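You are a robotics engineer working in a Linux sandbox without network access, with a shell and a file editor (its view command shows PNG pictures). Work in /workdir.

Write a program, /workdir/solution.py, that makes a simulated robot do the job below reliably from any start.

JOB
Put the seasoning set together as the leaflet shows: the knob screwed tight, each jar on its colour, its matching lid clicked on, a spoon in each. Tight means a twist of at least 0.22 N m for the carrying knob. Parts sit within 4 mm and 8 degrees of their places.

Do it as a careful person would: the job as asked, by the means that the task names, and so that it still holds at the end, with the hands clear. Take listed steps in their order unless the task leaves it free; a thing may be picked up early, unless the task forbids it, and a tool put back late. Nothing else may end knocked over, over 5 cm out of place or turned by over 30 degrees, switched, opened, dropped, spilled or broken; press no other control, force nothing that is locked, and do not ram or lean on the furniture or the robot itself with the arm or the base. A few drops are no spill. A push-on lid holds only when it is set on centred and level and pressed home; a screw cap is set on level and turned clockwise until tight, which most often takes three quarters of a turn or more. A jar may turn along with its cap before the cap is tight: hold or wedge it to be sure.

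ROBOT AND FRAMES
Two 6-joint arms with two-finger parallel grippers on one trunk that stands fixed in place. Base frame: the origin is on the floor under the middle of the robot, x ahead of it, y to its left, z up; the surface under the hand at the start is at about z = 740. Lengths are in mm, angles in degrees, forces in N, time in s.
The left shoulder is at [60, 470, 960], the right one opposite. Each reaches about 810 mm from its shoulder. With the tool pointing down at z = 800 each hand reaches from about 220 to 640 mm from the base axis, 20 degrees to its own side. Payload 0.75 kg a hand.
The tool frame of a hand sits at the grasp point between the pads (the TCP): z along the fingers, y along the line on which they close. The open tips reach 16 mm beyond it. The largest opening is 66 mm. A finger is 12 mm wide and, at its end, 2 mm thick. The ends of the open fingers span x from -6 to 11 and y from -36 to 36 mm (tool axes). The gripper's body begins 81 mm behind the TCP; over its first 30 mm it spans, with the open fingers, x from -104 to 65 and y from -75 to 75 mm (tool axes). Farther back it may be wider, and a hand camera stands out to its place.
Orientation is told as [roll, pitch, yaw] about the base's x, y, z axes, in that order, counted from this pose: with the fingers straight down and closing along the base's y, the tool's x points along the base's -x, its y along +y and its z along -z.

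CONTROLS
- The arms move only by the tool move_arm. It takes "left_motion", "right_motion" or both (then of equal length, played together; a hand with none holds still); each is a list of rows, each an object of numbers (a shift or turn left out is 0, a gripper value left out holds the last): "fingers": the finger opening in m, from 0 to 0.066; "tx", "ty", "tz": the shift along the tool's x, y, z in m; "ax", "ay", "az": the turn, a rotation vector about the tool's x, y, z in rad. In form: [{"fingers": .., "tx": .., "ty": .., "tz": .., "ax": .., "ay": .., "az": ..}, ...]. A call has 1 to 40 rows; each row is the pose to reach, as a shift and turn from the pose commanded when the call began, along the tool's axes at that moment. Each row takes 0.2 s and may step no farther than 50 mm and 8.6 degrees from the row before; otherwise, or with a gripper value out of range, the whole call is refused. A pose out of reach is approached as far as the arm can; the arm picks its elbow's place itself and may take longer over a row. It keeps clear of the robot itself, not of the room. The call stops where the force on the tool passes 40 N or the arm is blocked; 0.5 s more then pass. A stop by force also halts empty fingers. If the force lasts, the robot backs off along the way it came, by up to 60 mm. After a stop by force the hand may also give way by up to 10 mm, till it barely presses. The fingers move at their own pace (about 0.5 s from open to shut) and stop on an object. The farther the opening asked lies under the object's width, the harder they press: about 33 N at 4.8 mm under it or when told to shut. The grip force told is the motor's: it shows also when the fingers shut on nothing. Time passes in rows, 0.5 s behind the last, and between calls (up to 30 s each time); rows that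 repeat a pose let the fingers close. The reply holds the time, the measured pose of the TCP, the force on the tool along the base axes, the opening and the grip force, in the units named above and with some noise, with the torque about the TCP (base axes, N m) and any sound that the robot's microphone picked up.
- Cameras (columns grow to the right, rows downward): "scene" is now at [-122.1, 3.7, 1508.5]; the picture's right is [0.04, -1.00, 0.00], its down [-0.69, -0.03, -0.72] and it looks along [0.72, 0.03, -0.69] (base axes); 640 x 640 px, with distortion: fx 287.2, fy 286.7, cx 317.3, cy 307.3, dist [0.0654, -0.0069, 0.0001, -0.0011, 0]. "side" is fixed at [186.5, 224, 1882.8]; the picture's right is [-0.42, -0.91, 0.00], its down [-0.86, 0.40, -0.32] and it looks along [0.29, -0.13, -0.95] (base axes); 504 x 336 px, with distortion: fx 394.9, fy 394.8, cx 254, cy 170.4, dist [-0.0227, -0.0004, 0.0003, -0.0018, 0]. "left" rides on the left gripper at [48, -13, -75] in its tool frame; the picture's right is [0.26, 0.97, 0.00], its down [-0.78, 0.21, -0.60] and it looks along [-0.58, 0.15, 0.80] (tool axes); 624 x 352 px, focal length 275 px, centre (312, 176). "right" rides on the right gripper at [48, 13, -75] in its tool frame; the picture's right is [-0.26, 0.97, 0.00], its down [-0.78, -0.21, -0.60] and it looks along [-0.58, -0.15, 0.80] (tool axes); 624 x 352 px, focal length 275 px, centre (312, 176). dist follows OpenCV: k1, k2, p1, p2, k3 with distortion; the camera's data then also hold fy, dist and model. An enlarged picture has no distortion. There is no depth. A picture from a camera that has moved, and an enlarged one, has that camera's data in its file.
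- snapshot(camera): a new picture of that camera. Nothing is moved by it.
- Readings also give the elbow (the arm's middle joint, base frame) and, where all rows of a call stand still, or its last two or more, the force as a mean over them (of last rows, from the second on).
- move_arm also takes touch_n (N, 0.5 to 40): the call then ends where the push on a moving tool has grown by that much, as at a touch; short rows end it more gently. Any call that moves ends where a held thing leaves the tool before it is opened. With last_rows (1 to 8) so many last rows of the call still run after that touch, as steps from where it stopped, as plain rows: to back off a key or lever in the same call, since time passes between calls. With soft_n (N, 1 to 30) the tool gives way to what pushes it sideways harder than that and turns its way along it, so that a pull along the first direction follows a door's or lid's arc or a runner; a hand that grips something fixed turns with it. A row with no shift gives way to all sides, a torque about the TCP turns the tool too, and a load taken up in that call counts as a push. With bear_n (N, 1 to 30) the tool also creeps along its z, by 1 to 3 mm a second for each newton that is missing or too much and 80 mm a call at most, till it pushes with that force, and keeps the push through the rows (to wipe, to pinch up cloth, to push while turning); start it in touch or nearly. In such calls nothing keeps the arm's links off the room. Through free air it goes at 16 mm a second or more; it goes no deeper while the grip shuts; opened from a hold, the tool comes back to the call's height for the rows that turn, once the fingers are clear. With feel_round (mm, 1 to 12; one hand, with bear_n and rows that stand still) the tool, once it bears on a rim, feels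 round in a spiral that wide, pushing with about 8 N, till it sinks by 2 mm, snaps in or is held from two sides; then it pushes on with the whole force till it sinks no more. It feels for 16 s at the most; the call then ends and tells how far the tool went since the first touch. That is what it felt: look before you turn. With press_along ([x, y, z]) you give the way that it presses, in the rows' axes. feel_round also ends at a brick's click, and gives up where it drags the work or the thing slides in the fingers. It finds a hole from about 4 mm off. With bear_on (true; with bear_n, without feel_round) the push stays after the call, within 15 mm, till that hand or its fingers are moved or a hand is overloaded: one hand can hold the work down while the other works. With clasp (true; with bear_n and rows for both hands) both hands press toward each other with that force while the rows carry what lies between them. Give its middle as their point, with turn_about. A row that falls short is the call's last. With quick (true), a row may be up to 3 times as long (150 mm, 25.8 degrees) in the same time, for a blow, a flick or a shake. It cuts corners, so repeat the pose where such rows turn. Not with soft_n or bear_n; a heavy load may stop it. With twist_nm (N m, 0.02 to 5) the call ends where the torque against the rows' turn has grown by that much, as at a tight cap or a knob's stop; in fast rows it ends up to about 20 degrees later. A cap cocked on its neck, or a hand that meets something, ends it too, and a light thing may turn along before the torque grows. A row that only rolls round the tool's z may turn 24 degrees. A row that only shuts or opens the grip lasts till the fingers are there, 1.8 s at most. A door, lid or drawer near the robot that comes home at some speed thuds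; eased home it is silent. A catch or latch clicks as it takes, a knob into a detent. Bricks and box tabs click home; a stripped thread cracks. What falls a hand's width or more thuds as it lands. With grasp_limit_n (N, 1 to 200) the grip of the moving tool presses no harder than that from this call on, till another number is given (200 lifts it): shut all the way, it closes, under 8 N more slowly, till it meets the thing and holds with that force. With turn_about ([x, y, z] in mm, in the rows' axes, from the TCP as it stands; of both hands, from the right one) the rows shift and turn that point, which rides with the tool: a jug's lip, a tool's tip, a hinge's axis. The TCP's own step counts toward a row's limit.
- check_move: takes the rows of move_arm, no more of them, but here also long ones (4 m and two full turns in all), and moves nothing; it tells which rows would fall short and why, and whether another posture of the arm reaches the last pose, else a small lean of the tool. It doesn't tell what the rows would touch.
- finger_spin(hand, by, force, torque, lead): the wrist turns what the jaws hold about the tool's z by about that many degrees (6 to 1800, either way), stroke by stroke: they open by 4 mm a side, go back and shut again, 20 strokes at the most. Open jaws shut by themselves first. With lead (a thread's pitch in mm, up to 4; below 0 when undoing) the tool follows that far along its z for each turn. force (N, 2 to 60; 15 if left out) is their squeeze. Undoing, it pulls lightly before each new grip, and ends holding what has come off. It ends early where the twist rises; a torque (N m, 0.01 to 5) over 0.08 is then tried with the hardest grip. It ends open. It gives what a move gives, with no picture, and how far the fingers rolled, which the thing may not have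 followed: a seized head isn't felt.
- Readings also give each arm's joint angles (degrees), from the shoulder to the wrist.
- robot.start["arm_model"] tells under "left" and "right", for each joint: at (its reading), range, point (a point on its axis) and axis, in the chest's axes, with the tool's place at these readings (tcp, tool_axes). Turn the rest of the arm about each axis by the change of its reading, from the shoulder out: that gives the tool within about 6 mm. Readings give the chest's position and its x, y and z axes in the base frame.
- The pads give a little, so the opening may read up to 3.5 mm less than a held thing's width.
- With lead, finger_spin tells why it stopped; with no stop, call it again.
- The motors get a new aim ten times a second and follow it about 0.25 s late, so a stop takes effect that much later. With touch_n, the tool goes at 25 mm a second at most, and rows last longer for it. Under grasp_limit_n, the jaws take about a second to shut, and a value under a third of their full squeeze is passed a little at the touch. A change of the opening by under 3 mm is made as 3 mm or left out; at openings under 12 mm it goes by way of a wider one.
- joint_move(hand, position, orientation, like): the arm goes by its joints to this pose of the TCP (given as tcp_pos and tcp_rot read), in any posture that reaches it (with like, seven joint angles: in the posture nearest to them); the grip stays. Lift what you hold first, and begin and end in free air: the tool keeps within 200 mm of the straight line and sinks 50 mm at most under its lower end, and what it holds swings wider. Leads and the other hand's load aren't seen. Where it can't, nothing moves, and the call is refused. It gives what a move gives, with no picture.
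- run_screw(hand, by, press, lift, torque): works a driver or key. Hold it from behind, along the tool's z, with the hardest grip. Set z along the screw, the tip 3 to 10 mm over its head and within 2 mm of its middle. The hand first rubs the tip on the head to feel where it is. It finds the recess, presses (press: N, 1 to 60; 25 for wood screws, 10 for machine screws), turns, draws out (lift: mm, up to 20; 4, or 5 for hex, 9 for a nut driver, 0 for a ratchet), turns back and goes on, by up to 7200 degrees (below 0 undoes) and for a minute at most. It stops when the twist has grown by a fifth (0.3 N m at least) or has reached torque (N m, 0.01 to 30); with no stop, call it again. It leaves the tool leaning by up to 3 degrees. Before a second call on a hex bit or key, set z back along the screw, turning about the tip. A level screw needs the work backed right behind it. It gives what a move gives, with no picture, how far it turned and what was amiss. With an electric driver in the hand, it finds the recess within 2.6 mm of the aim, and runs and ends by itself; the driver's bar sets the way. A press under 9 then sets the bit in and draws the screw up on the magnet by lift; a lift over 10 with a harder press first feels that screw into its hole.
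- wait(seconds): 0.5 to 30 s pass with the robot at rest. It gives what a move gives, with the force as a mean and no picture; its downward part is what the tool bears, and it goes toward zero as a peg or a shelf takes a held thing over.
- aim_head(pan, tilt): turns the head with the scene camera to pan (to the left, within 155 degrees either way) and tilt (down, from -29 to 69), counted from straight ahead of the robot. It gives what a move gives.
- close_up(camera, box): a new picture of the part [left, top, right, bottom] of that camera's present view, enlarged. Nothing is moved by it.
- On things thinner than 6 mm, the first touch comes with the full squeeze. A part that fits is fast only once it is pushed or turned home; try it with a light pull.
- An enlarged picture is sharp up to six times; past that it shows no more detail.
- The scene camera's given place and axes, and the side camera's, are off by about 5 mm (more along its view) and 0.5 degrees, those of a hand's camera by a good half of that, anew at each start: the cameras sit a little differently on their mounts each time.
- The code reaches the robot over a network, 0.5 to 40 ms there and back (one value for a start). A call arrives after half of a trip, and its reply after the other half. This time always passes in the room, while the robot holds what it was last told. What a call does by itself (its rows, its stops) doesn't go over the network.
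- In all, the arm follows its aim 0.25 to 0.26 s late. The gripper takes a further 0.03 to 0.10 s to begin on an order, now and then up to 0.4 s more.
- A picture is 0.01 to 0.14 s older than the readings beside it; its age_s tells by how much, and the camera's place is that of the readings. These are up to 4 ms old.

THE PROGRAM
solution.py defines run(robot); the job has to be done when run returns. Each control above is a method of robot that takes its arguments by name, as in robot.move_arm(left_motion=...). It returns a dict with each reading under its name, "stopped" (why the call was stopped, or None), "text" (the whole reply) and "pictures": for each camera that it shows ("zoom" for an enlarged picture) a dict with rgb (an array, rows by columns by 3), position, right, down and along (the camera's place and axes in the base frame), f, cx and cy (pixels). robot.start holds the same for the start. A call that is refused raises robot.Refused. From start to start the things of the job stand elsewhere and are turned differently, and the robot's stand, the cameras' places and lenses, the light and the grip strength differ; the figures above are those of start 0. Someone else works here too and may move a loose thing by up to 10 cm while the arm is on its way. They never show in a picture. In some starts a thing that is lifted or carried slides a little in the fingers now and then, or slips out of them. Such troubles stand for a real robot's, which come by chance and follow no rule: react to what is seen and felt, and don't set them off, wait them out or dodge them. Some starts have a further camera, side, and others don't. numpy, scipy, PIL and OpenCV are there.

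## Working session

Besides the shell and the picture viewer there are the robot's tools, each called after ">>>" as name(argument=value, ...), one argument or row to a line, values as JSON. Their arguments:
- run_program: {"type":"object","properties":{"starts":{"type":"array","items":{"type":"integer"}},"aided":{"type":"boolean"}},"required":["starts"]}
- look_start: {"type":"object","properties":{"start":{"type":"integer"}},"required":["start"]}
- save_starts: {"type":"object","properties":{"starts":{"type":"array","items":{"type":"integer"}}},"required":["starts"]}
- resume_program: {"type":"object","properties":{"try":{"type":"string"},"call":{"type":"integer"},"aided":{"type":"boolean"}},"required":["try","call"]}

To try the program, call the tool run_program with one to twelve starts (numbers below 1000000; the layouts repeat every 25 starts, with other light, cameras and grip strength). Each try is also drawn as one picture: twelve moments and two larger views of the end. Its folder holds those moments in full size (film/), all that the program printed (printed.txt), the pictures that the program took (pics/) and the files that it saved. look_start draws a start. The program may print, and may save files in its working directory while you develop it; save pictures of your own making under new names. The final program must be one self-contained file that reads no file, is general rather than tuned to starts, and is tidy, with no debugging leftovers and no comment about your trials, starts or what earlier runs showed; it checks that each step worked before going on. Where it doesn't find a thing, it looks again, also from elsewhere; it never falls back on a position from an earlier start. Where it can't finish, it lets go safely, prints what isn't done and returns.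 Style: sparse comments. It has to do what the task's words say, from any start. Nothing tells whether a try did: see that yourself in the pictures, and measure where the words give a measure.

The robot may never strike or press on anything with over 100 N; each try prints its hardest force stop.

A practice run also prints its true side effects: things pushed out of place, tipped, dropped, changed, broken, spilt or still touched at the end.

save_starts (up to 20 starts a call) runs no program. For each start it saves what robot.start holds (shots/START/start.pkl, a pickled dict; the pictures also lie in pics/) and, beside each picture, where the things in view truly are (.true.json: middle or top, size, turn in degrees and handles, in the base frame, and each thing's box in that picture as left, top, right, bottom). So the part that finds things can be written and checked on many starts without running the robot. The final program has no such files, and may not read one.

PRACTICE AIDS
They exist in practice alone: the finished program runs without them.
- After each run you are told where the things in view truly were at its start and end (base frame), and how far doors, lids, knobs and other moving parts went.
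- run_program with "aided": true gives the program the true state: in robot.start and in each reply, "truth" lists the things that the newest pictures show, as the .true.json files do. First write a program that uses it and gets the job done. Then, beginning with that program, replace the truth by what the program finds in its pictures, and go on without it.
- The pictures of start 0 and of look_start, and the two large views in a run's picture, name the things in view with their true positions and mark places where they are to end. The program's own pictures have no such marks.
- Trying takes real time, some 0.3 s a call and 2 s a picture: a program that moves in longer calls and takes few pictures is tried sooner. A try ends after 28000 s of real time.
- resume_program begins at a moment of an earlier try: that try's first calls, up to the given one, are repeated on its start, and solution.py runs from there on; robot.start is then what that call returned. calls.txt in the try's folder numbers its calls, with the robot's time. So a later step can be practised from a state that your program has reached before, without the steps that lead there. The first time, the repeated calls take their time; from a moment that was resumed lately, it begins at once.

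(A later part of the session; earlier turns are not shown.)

```bash
cd /workdir && cat src/80_job.py
```

```text
# ---------------------------------------------------------------- the job

# How high each part ends on what carries it, and how far above that it meets its opening.
LEVELS = {'short spacer': (PLATE_TOP, 132.5), 'guard': (PLATE_TOP + 22, 110.5), 'long spacer': (PLATE_TOP + 50, 82.5),
          'knob': (PLATE_TOP + 120, 12.5), 'jar': (SEAT_FLOOR, 32.8), 'lid': (60.7, 9.3), 'spoon': (-41, 55)}
SIDES = np.arange(0, 360, 90)
TIGHT, PRESSES = 0.43, (11, 7, 15)


class Job(Hands):
    def __init__(self, robot):
        super().__init__(robot)
        self.stock = [Thing(kind) for kind in ('stand', 'rack', 'guard', 'peg board')]
        self.stock += [Thing(kind, None, colour) for kind in ('lid', 'jar') for colour in COLOURS]
        self.stock += [Thing(kind) for kind in ('knob', 'long spacer') + ('spoon',) * 4 + ('short spacer',)]
        self.parts = {thing.name: thing for thing in self.stock}
        self.spoons = [thing for thing in self.stock if thing.kind == 'spoon']
        self.stand, self.guard, self.seats = self.parts['stand'], self.parts['guard'], {}
        self.gathered = self.stationed = self.tight = False

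    def look_round(self):
        """Finds the things afresh, calibrates the arms on them and maps what else is in the way."""
        self.park(*self.arms)
        self.things, self.missing, self.head = [], list(self.stock), None
        for thing in self.stock:
            thing.doubtful, thing.lost_at, thing.not_at = False, None, []
        view = self.overview()
        self.surface = table_top(view)
        self.take_stock(view)
        if self.stand not in self.things:
            raise Mishap('the stand is nowhere to be seen')
        self.clutter = map_clutter(view, [], self.things)
        for arm in self.arms:
            arm.adjust(np.zeros(6))
            self.calibrate_camera(arm)
        views = self.calibrate_arms(self.stand, view)
        marks = {thing: thing.pos for thing in self.things if thing.kind in ('stand', 'guard')}
        view = self.survey()
        if any(norm(thing.pos - place) > 7 for thing, place in marks.items()):
            raise Mishap('things were moved meanwhile')
        for each in views:
            self.take_stock(each, FOUND + 0.08)
        self.missing = [t for t in self.missing if t.kind not in ('rack', 'peg board')]
        self.surface, self.clutter = table_top(view), map_clutter(view, views, self.things)
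        self.read_seats(views + [view])

    def read_seats(self, views):
        """Tells which seat has which colour; what was seen before stands unless these views say otherwise."""
        disc = Shape().turned([(17, SEAT_FLOOR - 1), (17, SEAT_FLOOR + 1)]).core_and_halo()[0]
        shares = {(colour, seat): shown(views, colour, apply(self.stand.T, disc + (*seat, 0)))
                  + 0.08 * (self.seats.get(colour) == seat) for colour in COLOURS for seat in SEATS}
        order = max(itertools.permutations(SEATS), key=lambda seats: sum(map(shares.get, zip(COLOURS, seats))))
        self.seats = dict(zip(COLOURS, order))

    def gather(self):
        """Hunts for the parts that are hidden from the head, and looks closer at doubtful ones."""
        for _ in range(2):
            if self.missing:
                self.hunt(list(self.missing), self.survey(), all)
            unfound = len(self.missing)
            for thing in [t for t in self.things if t.doubtful and t.kind not in PERIODS]:
                with contextlib.suppress(Mishap):
                    self.examine(thing)
            if len(self.missing) == unfound:
                break
        self.gathered = True

    def in_the_way(self, station, margin=32):
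        loose = [t for t in self.things if t.kind not in PERIODS and t.parent is None]
        return [t for t in loose if np.abs(apply(inv(station) @ t.T, t.shape.cloud(7.0))[:, :2]).max(1).min()
                < 83 + min(margin, 17 if t.kind in ('spoon', 'short spacer') else 32)]

    def choose_station(self):
        """A place for the stand where the right hand reaches it from straight above, and the left one at a slant."""
        self.reserved = np.zeros(CELLS, bool)
        room = self.room([t for t in self.things if t.kind not in PERIODS] + [self.stand])
        plate = self.stand.shape.cloud(10.0)

        def cost(T):
            right, left = self.right.radial(T[:3, 3]), self.left.radial(T[:3, 3])
            reach = (max(right - 495, 0) / 14) ** 2 + (max(left - 660, 0) / 18) ** 2
            spare = room[cells(apply(T, plate))].min()
            askew = abs(wrap(heading(T[:3, 0]) - heading(T[:3, 3] - self.right.shoulder), 90)) / 15
            return reach + askew + np.interp(spare, (0, 6, 15, 30), (100, 6, 1, 0)) + 0.7 * len(self.in_the_way(T))

        return min((flat(x, y, heading(np.array([x, y, 0]) - self.right.shoulder) + turn) for turn in (0, 22, 45, 67)
                    for x in range(320, 470, 10) for y in range(-200, -10, 10)), key=cost)

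    def bring_stand(self):
        """Clears a place within good reach and moves the stand there."""
        stand = self.stand
        if not self.holder(stand):
            self.locate(stand)
            self.station = self.choose_station()
        arm = min(self.arms, key=lambda a: max(a.radial(stand.pos), 730) + a.sign)
        pulled = shifted(stand.world, self.pull(arm, stand))
        self.reserved = np.any([np.abs(apply(inv(T), GRID)[..., :2]).max(-1) < 112 for T in (self.station, pulled)], 0)
        self.note('station', None, None, self.station[:2, 3], [t.name for t in self.in_the_way(self.station)], (pulled - stand.world)[:2, 3])
        for thing in dict.fromkeys(self.in_the_way(self.station) + self.in_the_way(pulled, 3)):
            self.relocate(thing, self.left if thing.kind == 'spoon' else self.right)
        poses = self.station @ flat(0, 0, SIDES, 0)
        goal = Goal(poses, np.zeros(4), shifted(poses, 28 * UP))
        self.set_down(self.fetch(stand, goal, [arm], TILTS, np.inf), goal)
        self.reserved = np.abs(apply(inv(self.station), GRID)[..., :2]).max(-1) < 112
        self.read_seats([self.survey()])
        self.stationed = True

    def watch(self, arm, point):
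        """Brings the idle arm's camera to see, from the side, what the other holds over this point."""
        poses, cost = self.viewpoints(arm, point, 270, (35, 45, 55, 65))
        cameras, held = (poses @ arm.camera.T)[:, :3, 3], arm.other.held
        parallel = np.abs(unit((point - cameras)[:, :2]) @ unit((point - arm.other.camera.pos)[:2]))
        cost += 2 * parallel - 3 * poses[:, 2, 2]
        points = apply(held.world, held.shape.cloud(held.shape.radius / 3))
        points, bodies = np.vstack([points, points - 25 * UP]), self.built() + arm.other.body
        seen = np.array([view.visible(points, bodies, -1.0).mean() for view in map(arm.view_from, poses)])
        self.note('watch', None, None, seen[np.argmin(cost)].round(2), seen[np.argmin(cost - 6 * seen)].round(2), len(seen)) if len(poses) else 0  #!
        if len(poses):
            self.travel(arm, poses[np.argmin(cost - 6 * seen)], WIDE)
        return len(poses) > 0

    def built(self):
        return self.group(self.stand)

    def level_stand(self):
        """Lays the stand's model flat again, and tells how it may have moved."""
        self.stand.T = flat(*self.stand.pos[:2], heading(self.stand.T[:3, 0]))
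        free = {self.stand: freedom((4, 4, 1.5), (0.25, 0.25, 1.5))}
        if self.guard.parent is self.stand:
            free[self.guard] = freedom((0.2, 0.2, 0.1), (0.2, 0.2, 1))
        return free

    def measure(self, arm, place, watched):
        """Measures the held thing and its place together, by one camera or both."""
        thing, other = arm.held, arm.other
        views, free = [arm.view()], {**self.level_stand(), thing: self.play(arm, 1.0)}
        if place.parent is not self.stand:
            free[place.parent] = freedom((0.6, 0.6, 0.2), (0.3, 0.3, 0))
        if watched:
            views.append(other.view(np.vstack([corners(self.stand), corners(thing)])))
            free[other.tool] = freedom(3, 0.5)
        before = inv(place.world) @ thing.world  #!
        groups = [(view, bodies, 8) for view in views for bodies in (self.built(), [thing])]
        outlines, _ = fit(groups, free, self.things)
        if self.find_swing(arm, views):
            outlines, _ = fit(groups, {**free, thing: self.play(arm, 1.0)}, self.things)
        for v in views:  #!
            self.note('measure ' + thing.name, v, outlines, to_twist(inv(before) @ inv(place.world) @ thing.world))
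        if min(support([o for o in outlines if (o.body is thing) == held]) for held in (True, False)) < 0.35:
            raise Mishap(f'the {thing.name} or the stand does not look as it should')

    def lower(self, arm, place, height, pace, aside=(0, 0, 0)):
        """Brings the held thing to that height over its place."""
        arm.move(shifted(backed(place.world, -height), aside) @ inv(arm.held.T), pace)

    def sink(self, arm, place, *stages, play=7):
        """Lowers the held thing to each height at its pace, as long as it goes down freely."""
        for height, pace in stages:
            self.lower(arm, place, height, pace)
            self.note('down', None, None, height, arm.miss(arm.held.T[:3, 3]).round(1))
            if arm.miss(arm.held.T[:3, 3])[2] > play:
                raise Mishap(f'the {arm.held.name} is held up on its way in')

    def work_in(self, arm, place, height, play):
        """Moves a thing that rests on a rim about, till it is within that play of its height; tells whether it is."""
        thing = arm.held
        aim = backed(place.world, -height) @ inv(thing.T)
        if thing.kind == 'knob':
            paths = [aim @ thing.T @ flat(0, 0, 20 * np.sin(np.pi * eased(9)), 0) @ inv(thing.T)]
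        else:
            paths = [shifted(aim, rot(2, np.arange(k, k + 180, 22.5)) @ (1.2 + k / 240, 0, 0))
                     for k in range(0, 900, 180) if thing.kind != 'spoon']
        for k, path in enumerate(paths):
            if arm.miss(thing.T[:3, 3])[2] < play and (k or thing.kind != 'knob'):
                break
            arm.follow(arm.ik(path))
            self.note('work', None, None, arm.miss(thing.T[:3, 3]).round(1))
        return arm.miss(thing.T[:3, 3])[2] < play

    def enter(self, arm, place):
        """Lowers the held thing into the opening of its place; tries again where it catches."""
        thing, entry = arm.held, LEVELS[arm.held.kind][1]
        depth, play = {'jar': (13, 5), 'lid': (9, 6)}.get(thing.kind, (9, 5))
        watched = self.watch(arm.other, apply(place.world, (entry - 20) * UP))
        for aside in ((0, 0), (0, 0), (-2, 0), (2, 0), (0, 2), (0, -2)):
            aside = rot(2, arm.q[0]) @ (*aside, 0)
            self.measure(arm, place, watched)
            for height in (16, 10, 5):
                self.lower(arm, place, entry + height, 3, aside)
                self.note('stage', None, None, height, arm.miss(thing.T[:3, 3]).round(1))
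                arm.trim(thing.T[:3, 3], 0.8 if height > 10 else 0.6)
                if height == 10:
                    self.measure(arm, place, watched)
            self.lower(arm, place, entry - depth, 1.2, aside)
            self.note('in', None, None, arm.miss(thing.T[:3, 3]).round(1))
            if self.work_in(arm, Frame(shifted(place.world, aside)), entry - depth, play):
                return
            arm.lift(28 + depth, 12)
        raise Mishap(f'the {thing.name} does not go in')

    def bring(self, thing, carrier, arms, tilts=STEEP, drops=(0,)):
        """Fetches a part and starts it into its place; returns the arm, the place and how far it may drop there."""
        level, entry = LEVELS[thing.kind]
        spot = rot(2, self.skew() / 2)[:2, :2] @ self.seats[thing.colour] if thing.kind == 'jar' else (0, 0)
        turn, drop = np.array(list(itertools.product(SIDES if thing is self.guard else TURNS, drops)), float).T
        places = flat(*spot, turn, level)
        poses = carrier.world @ places
        goal = Goal(shifted(poses, np.outer(drop, UP)), drop / 12, shifted(poses, (entry + 28) * UP))
        arm = self.fetch(thing, goal, arms, tilts)
        thing.place = Frame(places[0], carrier)
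        i = self.carry(arm, goal)
        place = Frame(places[i], carrier)
        self.enter(arm, place)
        return arm, place, drop[i]

    def inspect(self, view, thing, shift=2.0, turn=2.0):
        """Measures a part on the stand; tells how well each body then agrees with the picture."""
        last = thing.T  #!
        free = {**self.level_stand(), thing: thing.unturned(freedom(shift, (2, 2, turn)))}
        outlines, _ = fit([(view, self.built(), 6), (view, [thing], 2 * shift)], free, self.things)
        self.note('inspect ' + thing.name, view, outlines, to_twist(inv(last) @ thing.T))
        return {body: support([o for o in outlines if o.body is body]) for body in self.built()}

    def confirm(self, arm, thing, place):
        """Checks that the part sits in its place, from several sides if in doubt. If not, it counts as loose again."""
        for look in range(3):
            thing.T = place
            if look:
                self.look_at(arm, thing)
            seen = self.inspect(arm.view(), thing)[thing] > 0.42
            if seen and norm((thing.T - place)[:3, 3]) < 6.5 and angle_between(thing.T[:3, 2], UP) < 7:
                thing.T = pose(place[:3, 3], rot(2, heading(thing.T[:3, 0])))
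                return
        if seen:
            thing.attach(None)
        else:
            self.lose(thing)
        raise Mishap(f'the {thing.name} is not in its place')

    def leave(self, arm, place):
        thing = arm.held
        self.release(arm, place.parent)
        thing.T = place.T
        arm.lift(55)
        self.confirm(arm, thing, place.T)

    def thread(self, thing):
        """Slides a spacer or the guard down the post."""
        arms = self.arms if thing is self.guard else [self.right]
        tilts = {'guard': TILTS, 'short spacer': STEEP + (36,), 'long spacer': (0, 10, 20, -10, -20, -30)}[thing.kind]
        arm, place, drop = self.bring(thing, self.stand, arms, tilts, (0, 12, 24, 36, 48))
        self.sink(arm, place, (drop + 10, 20), play=10)
        arm.trim(thing.T[:3, 3])
        self.sink(arm, place, (drop - 1, 4), play=10)
        self.note('down', None, None, drop, arm.miss(thing.T[:3, 3]).round(1))
        self.leave(arm, place)

    def skew(self):
        return wrap(heading(self.guard.T[:3, 0]), 90)

    def measure_skew(self, arm):
        """Measures how the guard and the stand under it are turned, trying other turns where they look wrong."""
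        view, stand, guard = arm.view(), self.stand, self.guard
        for part in (guard, stand):
            last, skew, results = stand.T, heading(guard.T[:3, 0]), []
            for turn in sorted(range(-42, 43, 7), key=abs):
                stand.T = last @ flat(0, 0, -turn * (part is stand), 0)
                guard.T = flat(0, 0, skew + turn, LEVELS['guard'][0])
                results.append((self.inspect(view, guard, 0.5, 3)[part], stand.T, guard.T))
                if results[-1][0] > 0.68:
                    break
            score, stand.T, guard.T = max(results, key=lambda r: r[0])
            guard.T = flat(0, 0, heading(guard.T[:3, 0]), LEVELS['guard'][0])
            if score < 0.42:
                raise Mishap(f'the {part.name} does not look as it should')

    def square_guard(self):
        """Nudges the guard near a corner with shut fingers until its holes are over the seats."""
        arm, guard = self.right, self.guard
        for _ in range(4):
            if abs(self.skew()) < 1.2:
                return
            self.park(arm.other)
            way = np.sign(self.skew())
            R = rot(2, 90 * way) @ TOOL_DOWN
            beside, touch = (flat(0, 0, SIDES, 0) @ pose((x, -68 * way, 13), R) for x in (96, 89))
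            side = np.argmin(self.varied(self.rate(arm, guard.world @ beside, 0, self.relief([guard, self.stand]))))
            self.travel(arm, shifted(guard.world @ beside[side], 35 * UP), 0)
            self.measure_skew(arm)
            pivot, turn = guard.world, 0
            for T in (beside[side], touch[side]):
                arm.trim()
                arm.move(pivot @ T, 8)
            for _ in range(5):
                skew = self.skew()
                if skew * way < 0.6:
                    break
                arm.follow(arm.ik(pivot @ flat(0, 0, turn - skew * eased(abs(skew) / 1.2), 0) @ touch[side]))
                turn, guard.T = turn - skew, guard.T @ flat(0, 0, -skew, 0)
                self.measure_skew(arm)
            arm.move(pivot @ flat(0, 0, turn, 0) @ beside[side], 8)
            arm.lift(50)
            self.measure_skew(arm)
        raise Mishap('the guard does not stay over the seats')

    def regrip_knob(self, knob, start=-160):
        """Turns the open hand back and shuts it centred on the knob; tells how far the knob has yet to go."""
        arm = self.right

        def grasp():
            return np.r_[arm.ik(pose(apply(knob.world, (0, 0, 32)), TOOL_DOWN))[:5], start]

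        if not arm.synced or norm(arm.tool.pos - knob.middle) > 30:
            self.travel(arm, shifted(arm.fk(grasp()), 40 * UP), opening('knob', 0.8))
            arm.move(arm.fk(grasp()), 10)
        arm.roll(start, 22)
        view = arm.view()
        if self.track(view, self.stand, 20) < 0.45:
            raise Mishap('the stand does not look as it should')
        free = {**self.level_stand(), knob: freedom((0.2, 0.2, 1.5), (0.3, 0.3, 0))}
        fit([(view, self.built(), 0)], free, self.things)
        outlines = [Outline(view, b, self.things) for b in self.built()]  #!
        self.note('knob', view, outlines, knob.T[:3, 3].round(1), round(self.skew(), 1))
        for _ in range(2):
            arm.follow([grasp()])
            arm.trim()
        arm.follow([grasp()])
        self.note('centred', None, None, arm.miss().round(1))
        arm.grip(0)
        arm.hold = 'knob'
        if not self.holds(arm):
            raise Mishap('the fingers missed the knob')
        return knob.T[2, 3] - LEVELS['knob'][0]

    def let_go_of_knob(self):
        arm = self.right
        arm.load = 0
        arm.rest()
        arm.grip(opening('knob', 0.8))

    def tighten(self):
        """Turns the snug knob on in small steps; tells the greatest twist that it took."""
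        arm, twists = self.right, [0]
        while max(twists) < TIGHT and len(twists) < 16:
            arm.roll(arm.goal[5] + 4, 3)
            twists.append(arm.twist)
        self.note('twists', None, None, np.round(twists, 2), arm.miss().round(1), arm.width)
        return max(twists)

    def screw(self, knob):
        """Screws the knob down stroke by stroke, bearing on the stand so that it does not turn along."""
        arm, snug, tries = self.right, False, 0
        if knob.parent is not self.stand:
            self.square_guard()
            self.bring(knob, self.stand, [arm], (0,))
            self.release(arm, self.stand)
            knob.T = flat(0, 0, 0, knob.T[2, 3])
        for _ in range(20):
            left = self.regrip_knob(knob)
            if abs(self.skew()) > (3 if snug else 2) and left < 2.6:
                self.let_go_of_knob()
                if left < 0.7:
                    self.regrip_knob(knob, 0)
                    arm.press(10)
                    arm.roll(-150, 9)
                    self.let_go_of_knob()
                self.square_guard()
                snug = False
                continue
            arm.press(PRESSES[tries % len(PRESSES)])
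            if snug:
                twist = self.tighten()
                snug, self.tight = twist > 0.2, twist > max(TIGHT - 0.05 * tries, 0.28)
                tries += snug
            else:
                snug = arm.roll(160, 9 if left < 2 else 14, twist_nm=0.15)
            self.note('stroke', None, None, round(left, 1), round(arm.twist, 2), round(arm.q[5]), round(heading(self.stand.T[:3, 0]), 1), arm.miss().round(1))
            self.let_go_of_knob()
            if self.tight:
                arm.lift(40)
                self.track(arm.view(), self.stand, 20)
                return self.confirm(arm, knob, flat(0, 0, 0, LEVELS['knob'][0]))
        raise Mishap('the knob does not get tight')

    def seat(self, jar):
        arm, place, _ = self.bring(jar, self.stand, [self.right])
        self.sink(arm, place, (9, 4), (-2, 2))
        self.leave(arm, place)

    def cap(self, lid):
        """Sets the lid on its jar and presses harder and harder until it is heard to snap."""
        arm = self.right
        arm.clicked = False
        _, place, _ = self.bring(lid, self.parts[lid.colour + ' jar'], [arm])
        for force in (6, 11, 16, 20):
            stopped = arm.press(force)
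            self.note('press', None, None, force, arm.miss(lid.T[:3, 3]).round(1), self.robot.last['right_ft_force'], arm.clicked)
            if arm.clicked:
                return self.leave(arm, place)
            if stopped:
                break
        arm.load = 0
        arm.rest()
        raise Mishap(f'the {lid.name} does not snap on')

    def add_spoon(self, lid):
        loose = self.locate(*[s for s in self.spoons if self.stand not in s.chain()])
        spoon = min(loose, key=lambda s: self.left.radial(s.pos))
        arm, place, _ = self.bring(spoon, lid, [self.right], TILTS)
        self.sink(arm, place, (35, 5), (24, 5), (12, 5))
        arm.trim(apply(spoon.T, 50 * UP))
        self.sink(arm, place, (0, 3))
        self.leave(arm, place)

    def review(self):
        """Looks the finished set over once more."""
        self.park(self.left)
        for spoon in [t for t in self.built() if t.kind == 'spoon']:
            self.look_at(self.right, spoon)
            self.confirm(self.right, spoon, spoon.T)

    def steps(self):
        """What is left to do, in the leaflet's order."""
        built, lids = self.built(), [self.parts[colour + ' lid'] for colour in COLOURS]
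        stack = [self.parts[name] for name in ('short spacer', 'guard', 'long spacer')]
        jars = [self.parts[colour + ' jar'] for colour in COLOURS]
        return ([('finding the stand', self.look_round)] * (not self.seats)
                + [('finding the parts', self.gather)] * (not self.gathered)
                + [('moving the stand', self.bring_stand)] * (not self.stationed)
                + [(t.name, lambda t=t: self.thread(t)) for t in stack if t not in built]
                + [('knob', lambda: self.screw(self.parts['knob']))] * (not self.tight)
                + [(t.name, lambda t=t: self.seat(t)) for t in jars if t not in built]
                + [(t.name, lambda t=t: self.cap(t)) for t in lids if t not in built]
                + [(f'spoon in the {t.colour} jar', lambda t=t: self.add_spoon(t)) for t in lids
                   if len(self.group(t)) < 2])

    def check_landing(self, thing):
        """Sees whether a part that left the fingers near its place has dropped into it."""
        arm, place, scores = self.right, thing.place, []
        rests = backed(place.T, -{'knob': 7.5, 'lid': 2}.get(thing.kind, 0))
        self.park(arm.other)
        self.missing.remove(thing)
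        self.things.append(thing)
        thing.T, thing.parent = rests, place.parent
        with contextlib.suppress(Mishap):
            for _ in range(2):
                self.look_at(arm, thing)
                if thing is self.guard:
                    self.measure_skew(arm)
                view, (colour, shape) = arm.view(), next(iter(thing.looks.items()))
                score = self.inspect(view, thing)[thing]
                score += shown([view], colour, apply(thing.world, shape.core_and_halo()[0]), self.others(thing)) / 2
                scores.append(score * (norm((thing.T - rests)[:3, 3]) < 6.5 and angle_between(thing.T[:3, 2], UP) < 7))
                thing.T = pose(rests[:3, 3], rot(2, heading(thing.T[:3, 0])))
        self.note('landing', None, None, thing.name, np.round(scores, 2))
        if sum(scores) < 1.4:
            return self.lose(thing)
        thing.doubtful = False
        if thing.kind == 'lid':
            thing.attach(place.parent if arm.clicked else None)

    def recover(self):
        """Frees the hands after a mishap and looks at how things stand."""
        for arm in self.arms:
            if arm.held and not self.holds(arm):
                self.lose(arm.held)
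                arm.held = None
            arm.load = WEIGHTS.get(arm.hold, 0) if arm.held else 0
            if arm.hold and not arm.held and 2 < arm.width < GRIPS[arm.hold][2] + 5:
                arm.grip(opening(arm.hold, 0.6))
        for arm in self.arms:
            if not arm.held and norm(arm.tool.pos - arm.other.tool.pos) < 130 and arm.tool.pos[2] > TABLE + 200:
                arm.move(self.stand_off(arm, arm.fk(arm.goal)), 20)
        for arm in self.arms:
            if arm.held:
                self.park(arm.other)
                self.put_aside(arm)
        for thing in list(self.missing):
            if thing.place and thing.lost_at is not None and norm((thing.lost_at - thing.place.pos)[:2]) < 100:
                self.check_landing(thing)
        if self.seats:
            self.survey()
        far = self.right.radial(self.stand.pos) > 540 or self.left.radial(self.stand.pos) > 720
        if self.seats and far and self.parts['long spacer'] not in self.built():
            self.stationed = False

    def assemble(self):
        """Works through the steps, trying each again after mishaps; tells whether all were done."""
        failures, upset = collections.Counter(), False
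        while max(failures.values(), default=0) < 10:
            name, step = (self.steps() + [('the last check', self.review)])[0]
            self.failures = failures[name]
            try:
                if upset:
                    self.recover()
                else:
                    step()
                    self.passed(name)  #!
                    if step == self.review:
                        return True
                upset = False
            except Exception as mishap:
                self.failed(mishap)  #!
                print(f'Trouble with {name}: {mishap}.')
                failures[name] += 1
                upset = True
        return False

    def withdraw(self):
        """Puts down what is still held, and takes the hands away."""
        for _ in range(3):
            with contextlib.suppress(Mishap, self.robot.Refused):
                if any(arm.held for arm in self.arms):
                    self.recover()
                return self.park(*self.arms)


def run(robot):
    job = Job(robot)
    done = job.assemble()
    job.withdraw()
    print('The set is assembled.' if done else f'Not done: {", ".join(n for n, _ in job.steps()) or "the last check"}.')
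```

```bash
cd /workdir && cat src/70_hands.py
```

```text
# ---------------------------------------------------------------- picking and placing

STEEP = (0, 10, 20, 28, -10, -20, -30)
TILTS = STEEP + (36, 42, 46, 49, 52, -42, -49)
UNDER = tuple(range(90, 271, 10))
ASKEW = tuple(sign * tilt for tilt in range(46, 157, 5) for sign in (1, -1))
SPOON_GRIPS = {'stem': ASKEW, 'cornered stem': ASKEW, 'spoon': ASKEW}
PADS = np.array([3.0, 0.0, 10.0])
Goal = collections.namedtuple('Goal', 'poses costs hovers')
Plan = collections.namedtuple('Plan', 'cost arm grip grasp')


def grasps(grip, tilts):
    """Tool poses in a part's frame, by tilt from its axis and turn about it. The guard's hub holds in eight turns."""
    (height, depth), tilts = GRIPS[grip][:2], np.asarray(tilts, float)[:, None]
    if grip == 'lid':
        height = height + 1.6 * ramp(np.abs(tilts), 10, 36)[..., None]
    R = rot(2, TURNS[3::6] if grip == 'guard' else TURNS) @ rot(1, 180 - tilts)
    return pose(UP * height - R @ (0 if grip == 'knob' else 3, 0, 16 - depth), R)


def usual_grips(thing):
    return SPOON_GRIPS if thing.kind == 'spoon' else {thing.kind: TILTS}


def opening(grip, share=1.0):
    return min(GRIPS[grip][2] + share * GRIPS[grip][3], WIDE)


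def crowding(clearance):
    return np.interp(clearance, (-5, 0, 2, 4, 8, 12, 18, 26), (np.inf, 40, 12, 5, 2, 0.8, 0.3, 0))


def corners(thing):
    return apply(thing.world, list(itertools.product(*zip(thing.shape.lo, thing.shape.hi))))


class Hands(Eyes):
    """What the two arms do with single things."""

    reserved = np.zeros(CELLS, bool)

    def rate(self, arm, poses, width, relief, via=(), load=0.0):
        """The cost of each pose: infinite if it, or one on the way to it, is out of reach or blocked."""
        cost = np.full(poses.shape[:-2], np.inf)
        able = np.all([arm.reaches(T) for T in (poses, *via)], 0)
        if able.any():
            cost[able] = crowding(relief.clearance(arm.outline(poses[able], width, False))) + 8 * arm.balks(poses[able])
            cost[able] += sum(strain(arm.ik(T[able]), load) for T in (poses, *via)) / 1.5
        return cost

    def rate_take(self, arm, thing, grip, G, relief):
        T = thing.grounded @ G
        cost = self.rate(arm, T, opening(grip), relief, [shifted(T, 30 * UP)], WEIGHTS.get(grip, 0))
        cost += 2 * ~arm.reaches(backed(T, 70)) + 2.5 * thing.peered_into(apply(T, arm.mount[:3, 3]))
        cost += 5 * (grip == 'spoon' and not thing.upright) + 6 * (grip == 'cornered stem')
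        return cost + (np.arccos(np.clip(-T[..., 2, 2], -1, 1)) / DEG / 30) ** 2 + (T[..., 2, 1] / 0.25) ** 2

    def rate_put(self, arm, goal, grip, G, relief):
        G = G[..., None, :, :]
        cost = self.rate(arm, goal.poses @ G, opening(grip, 0.6), relief, [goal.hovers @ G], WEIGHTS.get(grip, 0))
        return goal.costs + cost + (np.maximum(62 - arm.ik(goal.hovers @ G)[..., 2], 0) / 8) ** 2

    def around(self, thing):
        """What is in the way of taking a thing; after some failures the fingers may brush it."""
        return Relief(cv2.erode(self.heights([thing]), None, iterations=min(self.failures // 2, 2)))

    def plan(self, thing, goal, arms, grips):
        """The best arm and grasp for bringing a thing to the goal, if there is any."""
        relief, best = self.around(thing), None
        for arm, (grip, tilts) in itertools.product(arms, grips.items()):
            G = grasps(grip, tilts)
            cost = self.varied(self.rate_take(arm, thing, grip, G, relief))
            keep = np.isfinite(cost) & (cost.argsort(1).argsort(1) < max(2, 500 // len(goal.poses) if goal else 1))
            keep &= cost < cost.min() + 15
            G, cost = G[keep], cost[keep]
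            if len(G) and goal:
                cost += self.rate_put(arm, goal, grip, G, relief).min(1)
            if len(G) and cost.min() < (best.cost if best else np.inf):
                best = Plan(cost.min(), arm, grip, G[np.argmin(cost)])
        return best

    def rate_goal(self, arm, goal):
        return self.rate_put(arm, goal, arm.hold, inv(arm.held.T), self.relief())

    def room(self, without):
        """For each cell, the distance to the nearest obstacle or to the table's edge."""
        free = (self.heights(without) == 0) & ~self.reserved & (grown(1 - self.surface, 4) == 0)
        return cv2.distanceTransform(np.uint8(free), cv2.DIST_L2, 5) * CELL

    def free_places(self, thing, arm, user, stances=None):
        """Places on the table where one arm can put the thing so that the user can take it well."""
        spots, room = GRID[::4, ::4].reshape(-1, 3), self.room(self.group(thing))
        spare = room[cells(spots)] - (40 if thing.kind == 'spoon' else thing.shape.hi[0])
        cost = np.interp(spare, (8, 15, 25, 45), (np.inf, 6, 2.5, 0)) + 0.006 * norm(spots - thing.pos)
        cost += (np.maximum(user.radial(spots) - 490, 0) / 60) ** 2 + (np.maximum(300 - spots[:, 0], 0) / 40) ** 2
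        cost += (np.maximum(arm.radial(spots) - 600, 0) / 50) ** 2 + (np.maximum(300 - user.radial(spots), 0) / 30) ** 2
        cost += self.varied(8 * (user.radial(spots) > 545))
        cost[(arm.radial(spots) > 700) | (norm(spots - thing.pos) < 30 * (thing.parent is None))] = np.inf
        if stances is None:
            stances = thing.stances()[1][::2] if thing.kind == 'spoon' else flat(0, 0, TURNS[::2], 0)
        poses, costs = [], []
        for _ in range(6):
            i = np.argmin(cost)
            poses += list(shifted(stances, spots[i]))
            costs += [cost[i]] * len(stances)
            cost[norm(spots - spots[i]) < 45] = np.inf
        poses = np.array(poses)
        spare = room[cells(apply(poses, thing.shape.cloud(10.0)))].min(1)
        return Goal(poses, costs + crowding(spare - 3), shifted(poses, 25 * UP))

    def sight(self, arm, thing, shift):
        """Measures a thing on the table, and its neighbours, from where the hand is."""
        view, last = arm.view(), thing.T
        outlines, _ = fit([(view, [thing], 2 * shift)], {thing: thing.resting(shift)}, self.things)
        self.note('sight ' + thing.name, view, outlines, (thing.T - last)[:3, 3].round(1))
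        if support(outlines) < 0.42:
            thing.T = last
            if thing.kind != 'stand':
                self.lose(thing)
            raise Mishap(f'the {thing.name} is not where it was')
        for other in self.others(thing) if shift > 5 else ():
            last = other.T
            if other.parent is None and norm(other.middle - thing.middle) < 70 + other.shape.radius:
                if refine([view], other, self.others(other), 5) < FOUND + 0.1:
                    other.T = last

    def play(self, arm, amount):
        """How the held thing may have moved between the fingers."""
        thing = arm.held
        basis = freedom((amount, 0.25, amount), (0.3, amount, 0.3 + amount / 4))
        return thing.unturned(adjoint(inv(thing.T) @ pose(PADS)) @ basis)

    def holds(self, arm):
        return abs(arm.width - GRIPS[arm.hold][2] + 1.2) < (2.4 if 'stem' in arm.hold else 3.5)

    def find_swing(self, arm, views):
        """Where a view does not bear out the hold, tries whether the thing has swung or slid far; tells if so."""
        thing, last = arm.held, arm.held.T
        watched = views[-1].camera is not arm.camera

        def agreement():
            outlines = [Outline(view, thing, self.things) for view in views]
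            return min(o.support() * ramp(o.view.inside(o.uv).sum(), 10, 35) for o in outlines)

        turns = (10, 20, 32, 45, 60, 75) if thing.kind == 'spoon' else (10, 20, 32, 45, 60)
        guesses = [pose(PADS, rot(1, sign * turn)) @ pose(-PADS) @ last for turn in turns for sign in (1, -1)]
        guesses += [backed(last, slide) for slide in (7, -7, 13, -13, 19, -19) if watched]
        results = [(max(agreement() + 0.15, 0.5 if watched else 0.65), last)]
        for thing.T in guesses if agreement() < (0.4 if watched else 0.45) else ():
            for amount in (4, 1.5):
                fit([(view, [thing], 2 * amount + 1) for view in views], {thing: self.play(arm, amount)}, self.things)
            results.append((agreement(), thing.T))
        thing.T = max(results, key=lambda r: r[0])[1]
        self.note('swing', None, None, np.round([r[0] for r in results], 2), to_twist(inv(last) @ thing.T)) if len(results) > 1 else 0  #!
        return thing.T is not last

    def check_hold(self, arm):
        """Makes sure that the thing is still in the fingers and sees how it sits there; tells whether it has swung."""
        thing, before, results = arm.held, arm.held.T, []
        if not self.holds(arm):
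            raise Mishap(f'the {thing.name} is not in the hand')
        view = arm.view()
        for amount, radius, trusted in ((0.8, 0, 0.18), (4, 9, 0)):
            thing.T = before
            outlines, _ = fit([(view, [thing], radius)], {thing: self.play(arm, amount)}, self.things)
            results.append((support(outlines) + trusted, thing.T))
        thing.T = max(results, key=lambda r: r[0])[1]
        self.note('hold ' + thing.name, view, [Outline(view, thing, self.things)], to_twist(inv(before) @ thing.T), np.round([r[0] for r in results], 2))
        return self.find_swing(arm, [view])

    def close_on(self, arm, thing, grip, G):
        """Goes the last stretch to the grasp and shuts the fingers; tries less deep if they meet a wider part."""
        arm.trim()
        for back in (0, 5):
            T = backed(thing.world @ G, back)
            arm.move(T, 12)
            miss = (inv(arm.tool.T) @ T)[:3, 3]
            arm.grip(0)
            arm.hold, width = grip, arm.width
            self.note('gripped', None, None, thing.name, arm.width, miss.round(1))
            if self.holds(arm):
                return shifted(inv(G), miss * (1, 0, 1))
            arm.grip(opening(grip))
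            if not 0 < width - GRIPS[grip][2] < 9 or grip != 'spoon':
                break
        arm.move(backed(T, 30), 15)
        thing.doubtful = True
        raise Mishap(f'the fingers missed the {thing.name}')

    def pull(self, arm, thing):
        """The freest way to slide a heavy thing in to where the shoulder can lift it."""
        turns, heights = np.arange(-40, 41, 10.0), self.heights(self.group(thing))
        inward = unit((arm.shoulder - thing.pos) * (1, 1, 0)) * max(arm.radial(thing.pos) - 625, 0)
        ways = rot(2, turns) @ inward / np.cos(turns * DEG)[:, None]
        room = cv2.distanceTransform(np.uint8(heights == 0), cv2.DIST_L2, 5) * CELL
        spare = np.minimum(room[cells(apply(thing.world, thing.shape.cloud(10.0)) + ways[:, None])], 12)
        return ways[np.argmax(spare.min(1) + 10 * spare.mean(1) - np.abs(turns) / 20)]

    def pick(self, thing, plan):
        """Looks at the thing and lifts it as planned. Does nothing more if the look shows the plan to be poor."""
        _, arm, grip, G = plan
        self.park(arm.other)
        before = self.rate_take(arm, thing, grip, G, self.around(thing))
        self.look_at(arm, thing, np.array([shifted(backed(thing.world @ G, back), UP * rise)
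                                           for rise in (0, 25, 50, 80) for back in (70, 100, 130, 40, 10)]))
        self.sight(arm, thing, 10)
        if self.rate_take(arm, thing, grip, G, self.around(thing)) > before + 6:
            return False
        T = thing.world @ G
        self.travel(arm, backed(T, 35) if arm.reaches(backed(T, 35)) else shifted(T, 30 * UP), opening(grip))
        if 'stem' not in grip:
            self.sight(arm, thing, 3)
        thing.T = self.close_on(arm, thing, grip, G)
        thing.parent, arm.held, arm.load = arm.tool, thing, WEIGHTS.get(grip, 0)
        arm.lift(25, aside=self.pull(arm, thing) if grip == 'stand' else 0)
        self.check_hold(arm)
        return True

    def release(self, arm, parent=None):
        thing, arm.load = arm.held, 0
        arm.rest()
        thing.attach(parent)
        arm.held = None
        arm.grip(opening(arm.hold, 0.6))

    def stand_off(self, arm, T):
        """A pose straight behind this one from which the hand can travel, clear of the other arm."""
        poses = np.array([backed(T, back) for back in range(70, 161, 30)])
        return poses[np.argmax(arm.other.gap(arm.outline(poses, WIDE)))]

    def plan_handover(self, giver, goal):
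        """Where the giver should hold the thing out, and how the other hand should take it for the goal."""
        thing, taker, grip = giver.held, giver.other, giver.held.kind
        G = grasps(grip, (0,) if grip == 'knob' else TILTS if grip == 'spoon' else STEEP)[:, ::2].reshape(-1, 4, 4)
        giving = cKDTree(apply(inv(thing.T), gripper_points(opening(giver.hold, 0.6))))
        gap = giving.query(apply(G, gripper_points(opening(grip))))[0].min(1)
        cost = crowding(gap - 3) + (np.arccos(-G[:, 2, 2].clip(-1, 1)) / DEG / 25) ** 2
        G, cost = G[np.argsort(cost)[:60]], np.sort(cost)[:60]
        cost += self.rate_put(taker, goal, grip, G, self.relief()).min(1)
        grid = np.array(list(itertools.product(TURNS[::2], range(15, 100, 20), TURNS[::2])), float)
        R = rot(2, grid[:, 0]) @ rot(1, 180 - grid[:, 1]) @ rot(2, grid[:, 2])
        spots = np.array(list(itertools.product((340, 420), (-60, 0, 60), (1010, 1060))), float)
        offers = pose(spots[:, None], R).reshape(-1, 4, 4)
        offers = offers[giver.reaches(offers) & giver.reaches(backed(offers, 160))]

        def awkward(arm, T):
            return strain(arm.ik(T)) + 12 * np.maximum(arm.sign * T[..., 1, 2] + 0.3, 0)

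        offers = offers[np.argsort(awkward(giver, offers))[:2500]]
        takes = (offers @ thing.T)[:, None] @ G
        cost = cost + awkward(giver, offers)[:, None] + awkward(taker, takes)
        cost += 4 * np.maximum(takes[..., 2, 2] + 0.3, 0)
        cost[~(taker.reaches(takes) & taker.reaches(backed(takes, 160)))] = np.inf
        i, k = np.unravel_index(np.argmin(self.varied(cost)), cost.shape)
        self.note('handover', None, None, thing.name, cost[i, k].round(1), offers[i][:3, 2:].T.round(2).tolist(), takes[i, k][:3, 2].round(2), G[k][:3, 2].round(2))
        if not np.isfinite(cost[i, k]):
            raise Mishap(f'the {thing.name} cannot be passed to the other hand')
        return offers[i], G[k]

    def reach_for(self, taker, G):
        """Brings the open hand up to what the other one holds out; backs away if that has swung. Tells which."""
        giver, thing = taker.other, taker.other.held
        start = self.stand_off(taker, thing.world @ G)
        self.travel(taker, start, WIDE)
        for back, width in ((60, WIDE), (28, opening(thing.kind))):
            taker.move(backed(thing.world @ G, back), 15, width)
            view = taker.view()
            view.blockers = list(taker.fingers.values())
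            fit([(view, [thing, *giver.fingers.values()], back / 5)],
                {giver.tool: freedom(back / 15, 0.7), thing: self.play(giver, 0.7)}, giver.body)
            outlines = [Outline(view, b, giver.body) for b in (thing, *giver.fingers.values())]  #!
            self.note('take ' + thing.name, view, outlines, to_twist(inv(giver.fk(giver.q)) @ giver.tool.T))
            view.blockers += giver.body
            if self.find_swing(giver, [view]):
                taker.move(start, 15)
                self.park(taker)
                return False
        return True

    def hand_over(self, giver, goal):
        thing, taker = giver.held, giver.other
        for _ in range(4):
            offer, G = self.plan_handover(giver, goal)
            self.travel(giver, offer)
            if not self.check_hold(giver) and self.reach_for(taker, G):
                break
        else:
            raise Mishap(f'the {thing.name} keeps swinging in the fingers')
        grasped = self.close_on(taker, thing, thing.kind, G)
        self.release(giver, taker.tool)
        thing.T, taker.held, taker.load = grasped, thing, WEIGHTS.get(thing.kind, 0)
        giver.move(self.stand_off(giver, giver.fk(giver.goal)), 20)
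        self.park(giver)
        self.check_hold(taker)
        return taker

    def carry(self, arm, goal):
        """Brings the held thing over that pose of the goal which suits the hold; tells which it is."""
        for _ in range(3):
            cost = self.rate_goal(arm, goal)
            if not np.isfinite(cost.min()):
                break
            self.travel(arm, goal.hovers[np.argmin(cost)] @ inv(arm.held.T))
            if not self.check_hold(arm):
                return np.argmin(cost)
        raise Mishap(f'the {arm.held.name} cannot be put down as it is held')

    def set_down(self, arm, goal):
        thing, target = arm.held, goal.poses[self.carry(arm, goal)]
        arm.trim()
        arm.move(shifted(target @ inv(thing.T), -2 * UP), 8)
        self.release(arm)
        thing.T = shifted(target, (thing.pos - target[:3, 3]) * (1, 1, 0))
        arm.lift(25)

    def put_aside(self, arm):
        """Frees the hand if there is room: rests the thing properly if the hold allows, else lowers it as it hangs."""
        thing, goal = arm.held, self.free_places(arm.held, arm, arm)
        if np.isfinite(self.rate_goal(arm, goal).min()):
            self.set_down(arm, goal)
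        elif thing.kind not in PERIODS:
            tilts = np.array([0.0, 25, 45, -25, -45])[:, None]
            tools = pose(R=rot(2, TURNS[::4]) @ rot(1, 180 - tilts)).reshape(-1, 4, 4)
            hanging = tools @ thing.T
            lowest = np.minimum(apply(hanging, thing.shape.cloud(5.0))[..., 2].min(1) - 2,
                                apply(tools, gripper_points(WIDE))[..., 2].min(1) - 12)
            stances = shifted(hanging, -apply(hanging, thing.shape.middle) * (1, 1, 0) - np.outer(lowest, UP))
            goal = self.free_places(thing, arm, arm, stances)
            self.set_down(arm, goal._replace(costs=goal.costs + apply(goal.poses, thing.shape.middle)[:, 2] / 3))
            self.lose(thing)

    def relocate(self, thing, user, depth=0):
        """Puts the thing where the user can take it easily, standing it up if it has fallen over."""
        for _ in range(3):
            self.make_sure_of(thing)
            goals = {arm: self.free_places(thing, arm, user) for arm in self.arms}
            grips = usual_grips(thing)
            plans = [p for arm, goal in goals.items() if (p := self.plan(thing, goal, [arm], grips))]
            if thing.fallen and (p := self.plan(thing, None, self.arms, {thing.kind + ' foot': UNDER})):
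                plans.append(p._replace(cost=p.cost + 20))
            if not plans:
                break
            plan = min(plans, key=lambda p: p.cost)
            self.note('relocate', None, None, thing.name, plan.arm.side, plan.grip, round(plan.cost, 1))
            if self.pick(thing, plan):
                arm = plan.arm if plan.grip in grips else self.hand_over(plan.arm, goals[plan.arm.other])
                return self.set_down(arm, goals[arm])
        if depth or not self.failures:
            thing.doubtful = True
            raise Mishap(f'the {thing.name} cannot be taken where it is')
        self.free_up(thing)

    def grip_cost(self, thing, without=()):
        """How hard it would be for any hand to take the thing, were those others not there."""
        grips = {thing.kind + ' foot': UNDER} if thing.fallen else usual_grips(thing)
        things, self.things = self.things, [t for t in self.things if t not in without]
        plan = self.plan(thing, None, self.arms, grips)
        self.things = things
        return plan.cost if plan else np.inf

    def free_up(self, thing):
        """Makes room to grip a thing: moves a part next to it away if that helps, else nudges it."""
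        near = [t for t in self.others(thing)
                if t.parent is None and t.kind not in PERIODS and norm(t.middle - thing.middle) < 130]
        if not near or self.failures % 4 == 0 or self.grip_cost(thing, near) > 30:
            return self.nudge(thing)
        other = min(near, key=lambda t: self.varied(norm(t.middle - thing.middle) / 10 - t.shape.hi[2] / 10))
        self.relocate(other, min(self.arms, key=lambda a: a.radial(other.pos)), 1)

    def nudge(self, thing, by=40):
        """Pushes a thing slowly with shut fingers to where it can be gripped."""
        last, middle, points = thing.T, thing.middle, apply(thing.grounded, thing.shape.cloud())
        before, after, brink = self.around(None), self.around(thing), grown(1 - self.surface, 10)
        R = (rot(2, TURNS[::4]) @ rot(1, 180 - np.arange(-45.0, 46, 15)[:, None])).reshape(-1, 3, 3)
        top, pushes = points[:, 2].max(), []
        for way in rot(2, TURNS[::4]) @ (1, 0, 0):
            thing.T = shifted(last, by * way)
            blocked = after.heights[cells(points + by * way)].any() or brink[cells(thing.middle)]
            gain = np.inf if blocked else self.grip_cost(thing)
            thing.T = last
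            for arm, (level, gap) in itertools.product(self.arms, (((2 * TABLE + top) / 3, 10), (top - 6, 5))):
                behind = ((points[points[:, 2] > level] - middle) @ way).min() - gap
                starts = pose(np.r_[(middle + behind * way)[:2], level] - R @ (3, 0, 16), R)
                ends = shifted(starts, (by + gap) * way)
                cost = self.rate(arm, starts, 0, before, [shifted(starts, 50 * UP)]) + self.rate(arm, ends, 0, after)
                pushes.append((self.varied(gain + cost.min() - gap), arm, starts[cost.argmin()], by * way, gap * way))
        cost, arm, start, shift, gap = min(pushes, key=lambda push: push[0])
        self.note('nudge', None, None, thing.name, round(cost, 1), arm.side, start[:3, 2:].T.round(2).tolist(), shift, gap)
        thing.doubtful = True
        if not np.isfinite(cost):
            raise Mishap(f'the {thing.name} can be neither taken nor pushed')
        self.park(arm.other)
        self.travel(arm, shifted(start, 50 * UP), 0)
        for height in (12, 0):
            arm.trim()
            arm.move(shifted(start, height * UP), 8)
        arm.move(shifted(start, shift + gap), 2)
        thing.T = shifted(last, shift)
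        arm.lift(50, aside=-gap)

    def make_sure_of(self, thing):
        self.locate(thing)
        if thing.doubtful and thing.kind not in PERIODS:
            self.examine(thing)

    def fetch(self, thing, goal, arms, tilts, limit=14):
        """Gets the thing into one of these hands, held so that it can go to the goal."""
        for moves in range(6):
            if self.holder(thing):
                return self.holder(thing)
            self.make_sure_of(thing)
            plan = self.plan(thing, goal, arms, {thing.kind: tilts})
            self.note('fetch', None, None, thing.name, plan and (plan.arm.side, round(float(plan.cost), 1), plan.grasp[:3, 2].round(2)))
            lying_spoon = thing.kind == 'spoon' and not thing.upright
            if plan and plan.cost < limit + 8 * moves:
                self.pick(thing, plan)
            elif lying_spoon and (plan := self.plan(thing, None, [self.left], SPOON_GRIPS)) and 'stem' in plan.grip:
                self.note('for handover', None, None, plan.arm.side, plan.grip, round(float(plan.cost), 1), (thing.world @ plan.grasp)[:3, 2].round(2))
                if self.pick(thing, plan):
                    self.hand_over(plan.arm, goal)
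            else:
                user = min(arms, key=lambda a: a.radial(thing.pos))
                self.relocate(thing, user.other if thing.kind == 'spoon' else user)
        raise Mishap(f'there is no good way to take the {thing.name}')
```

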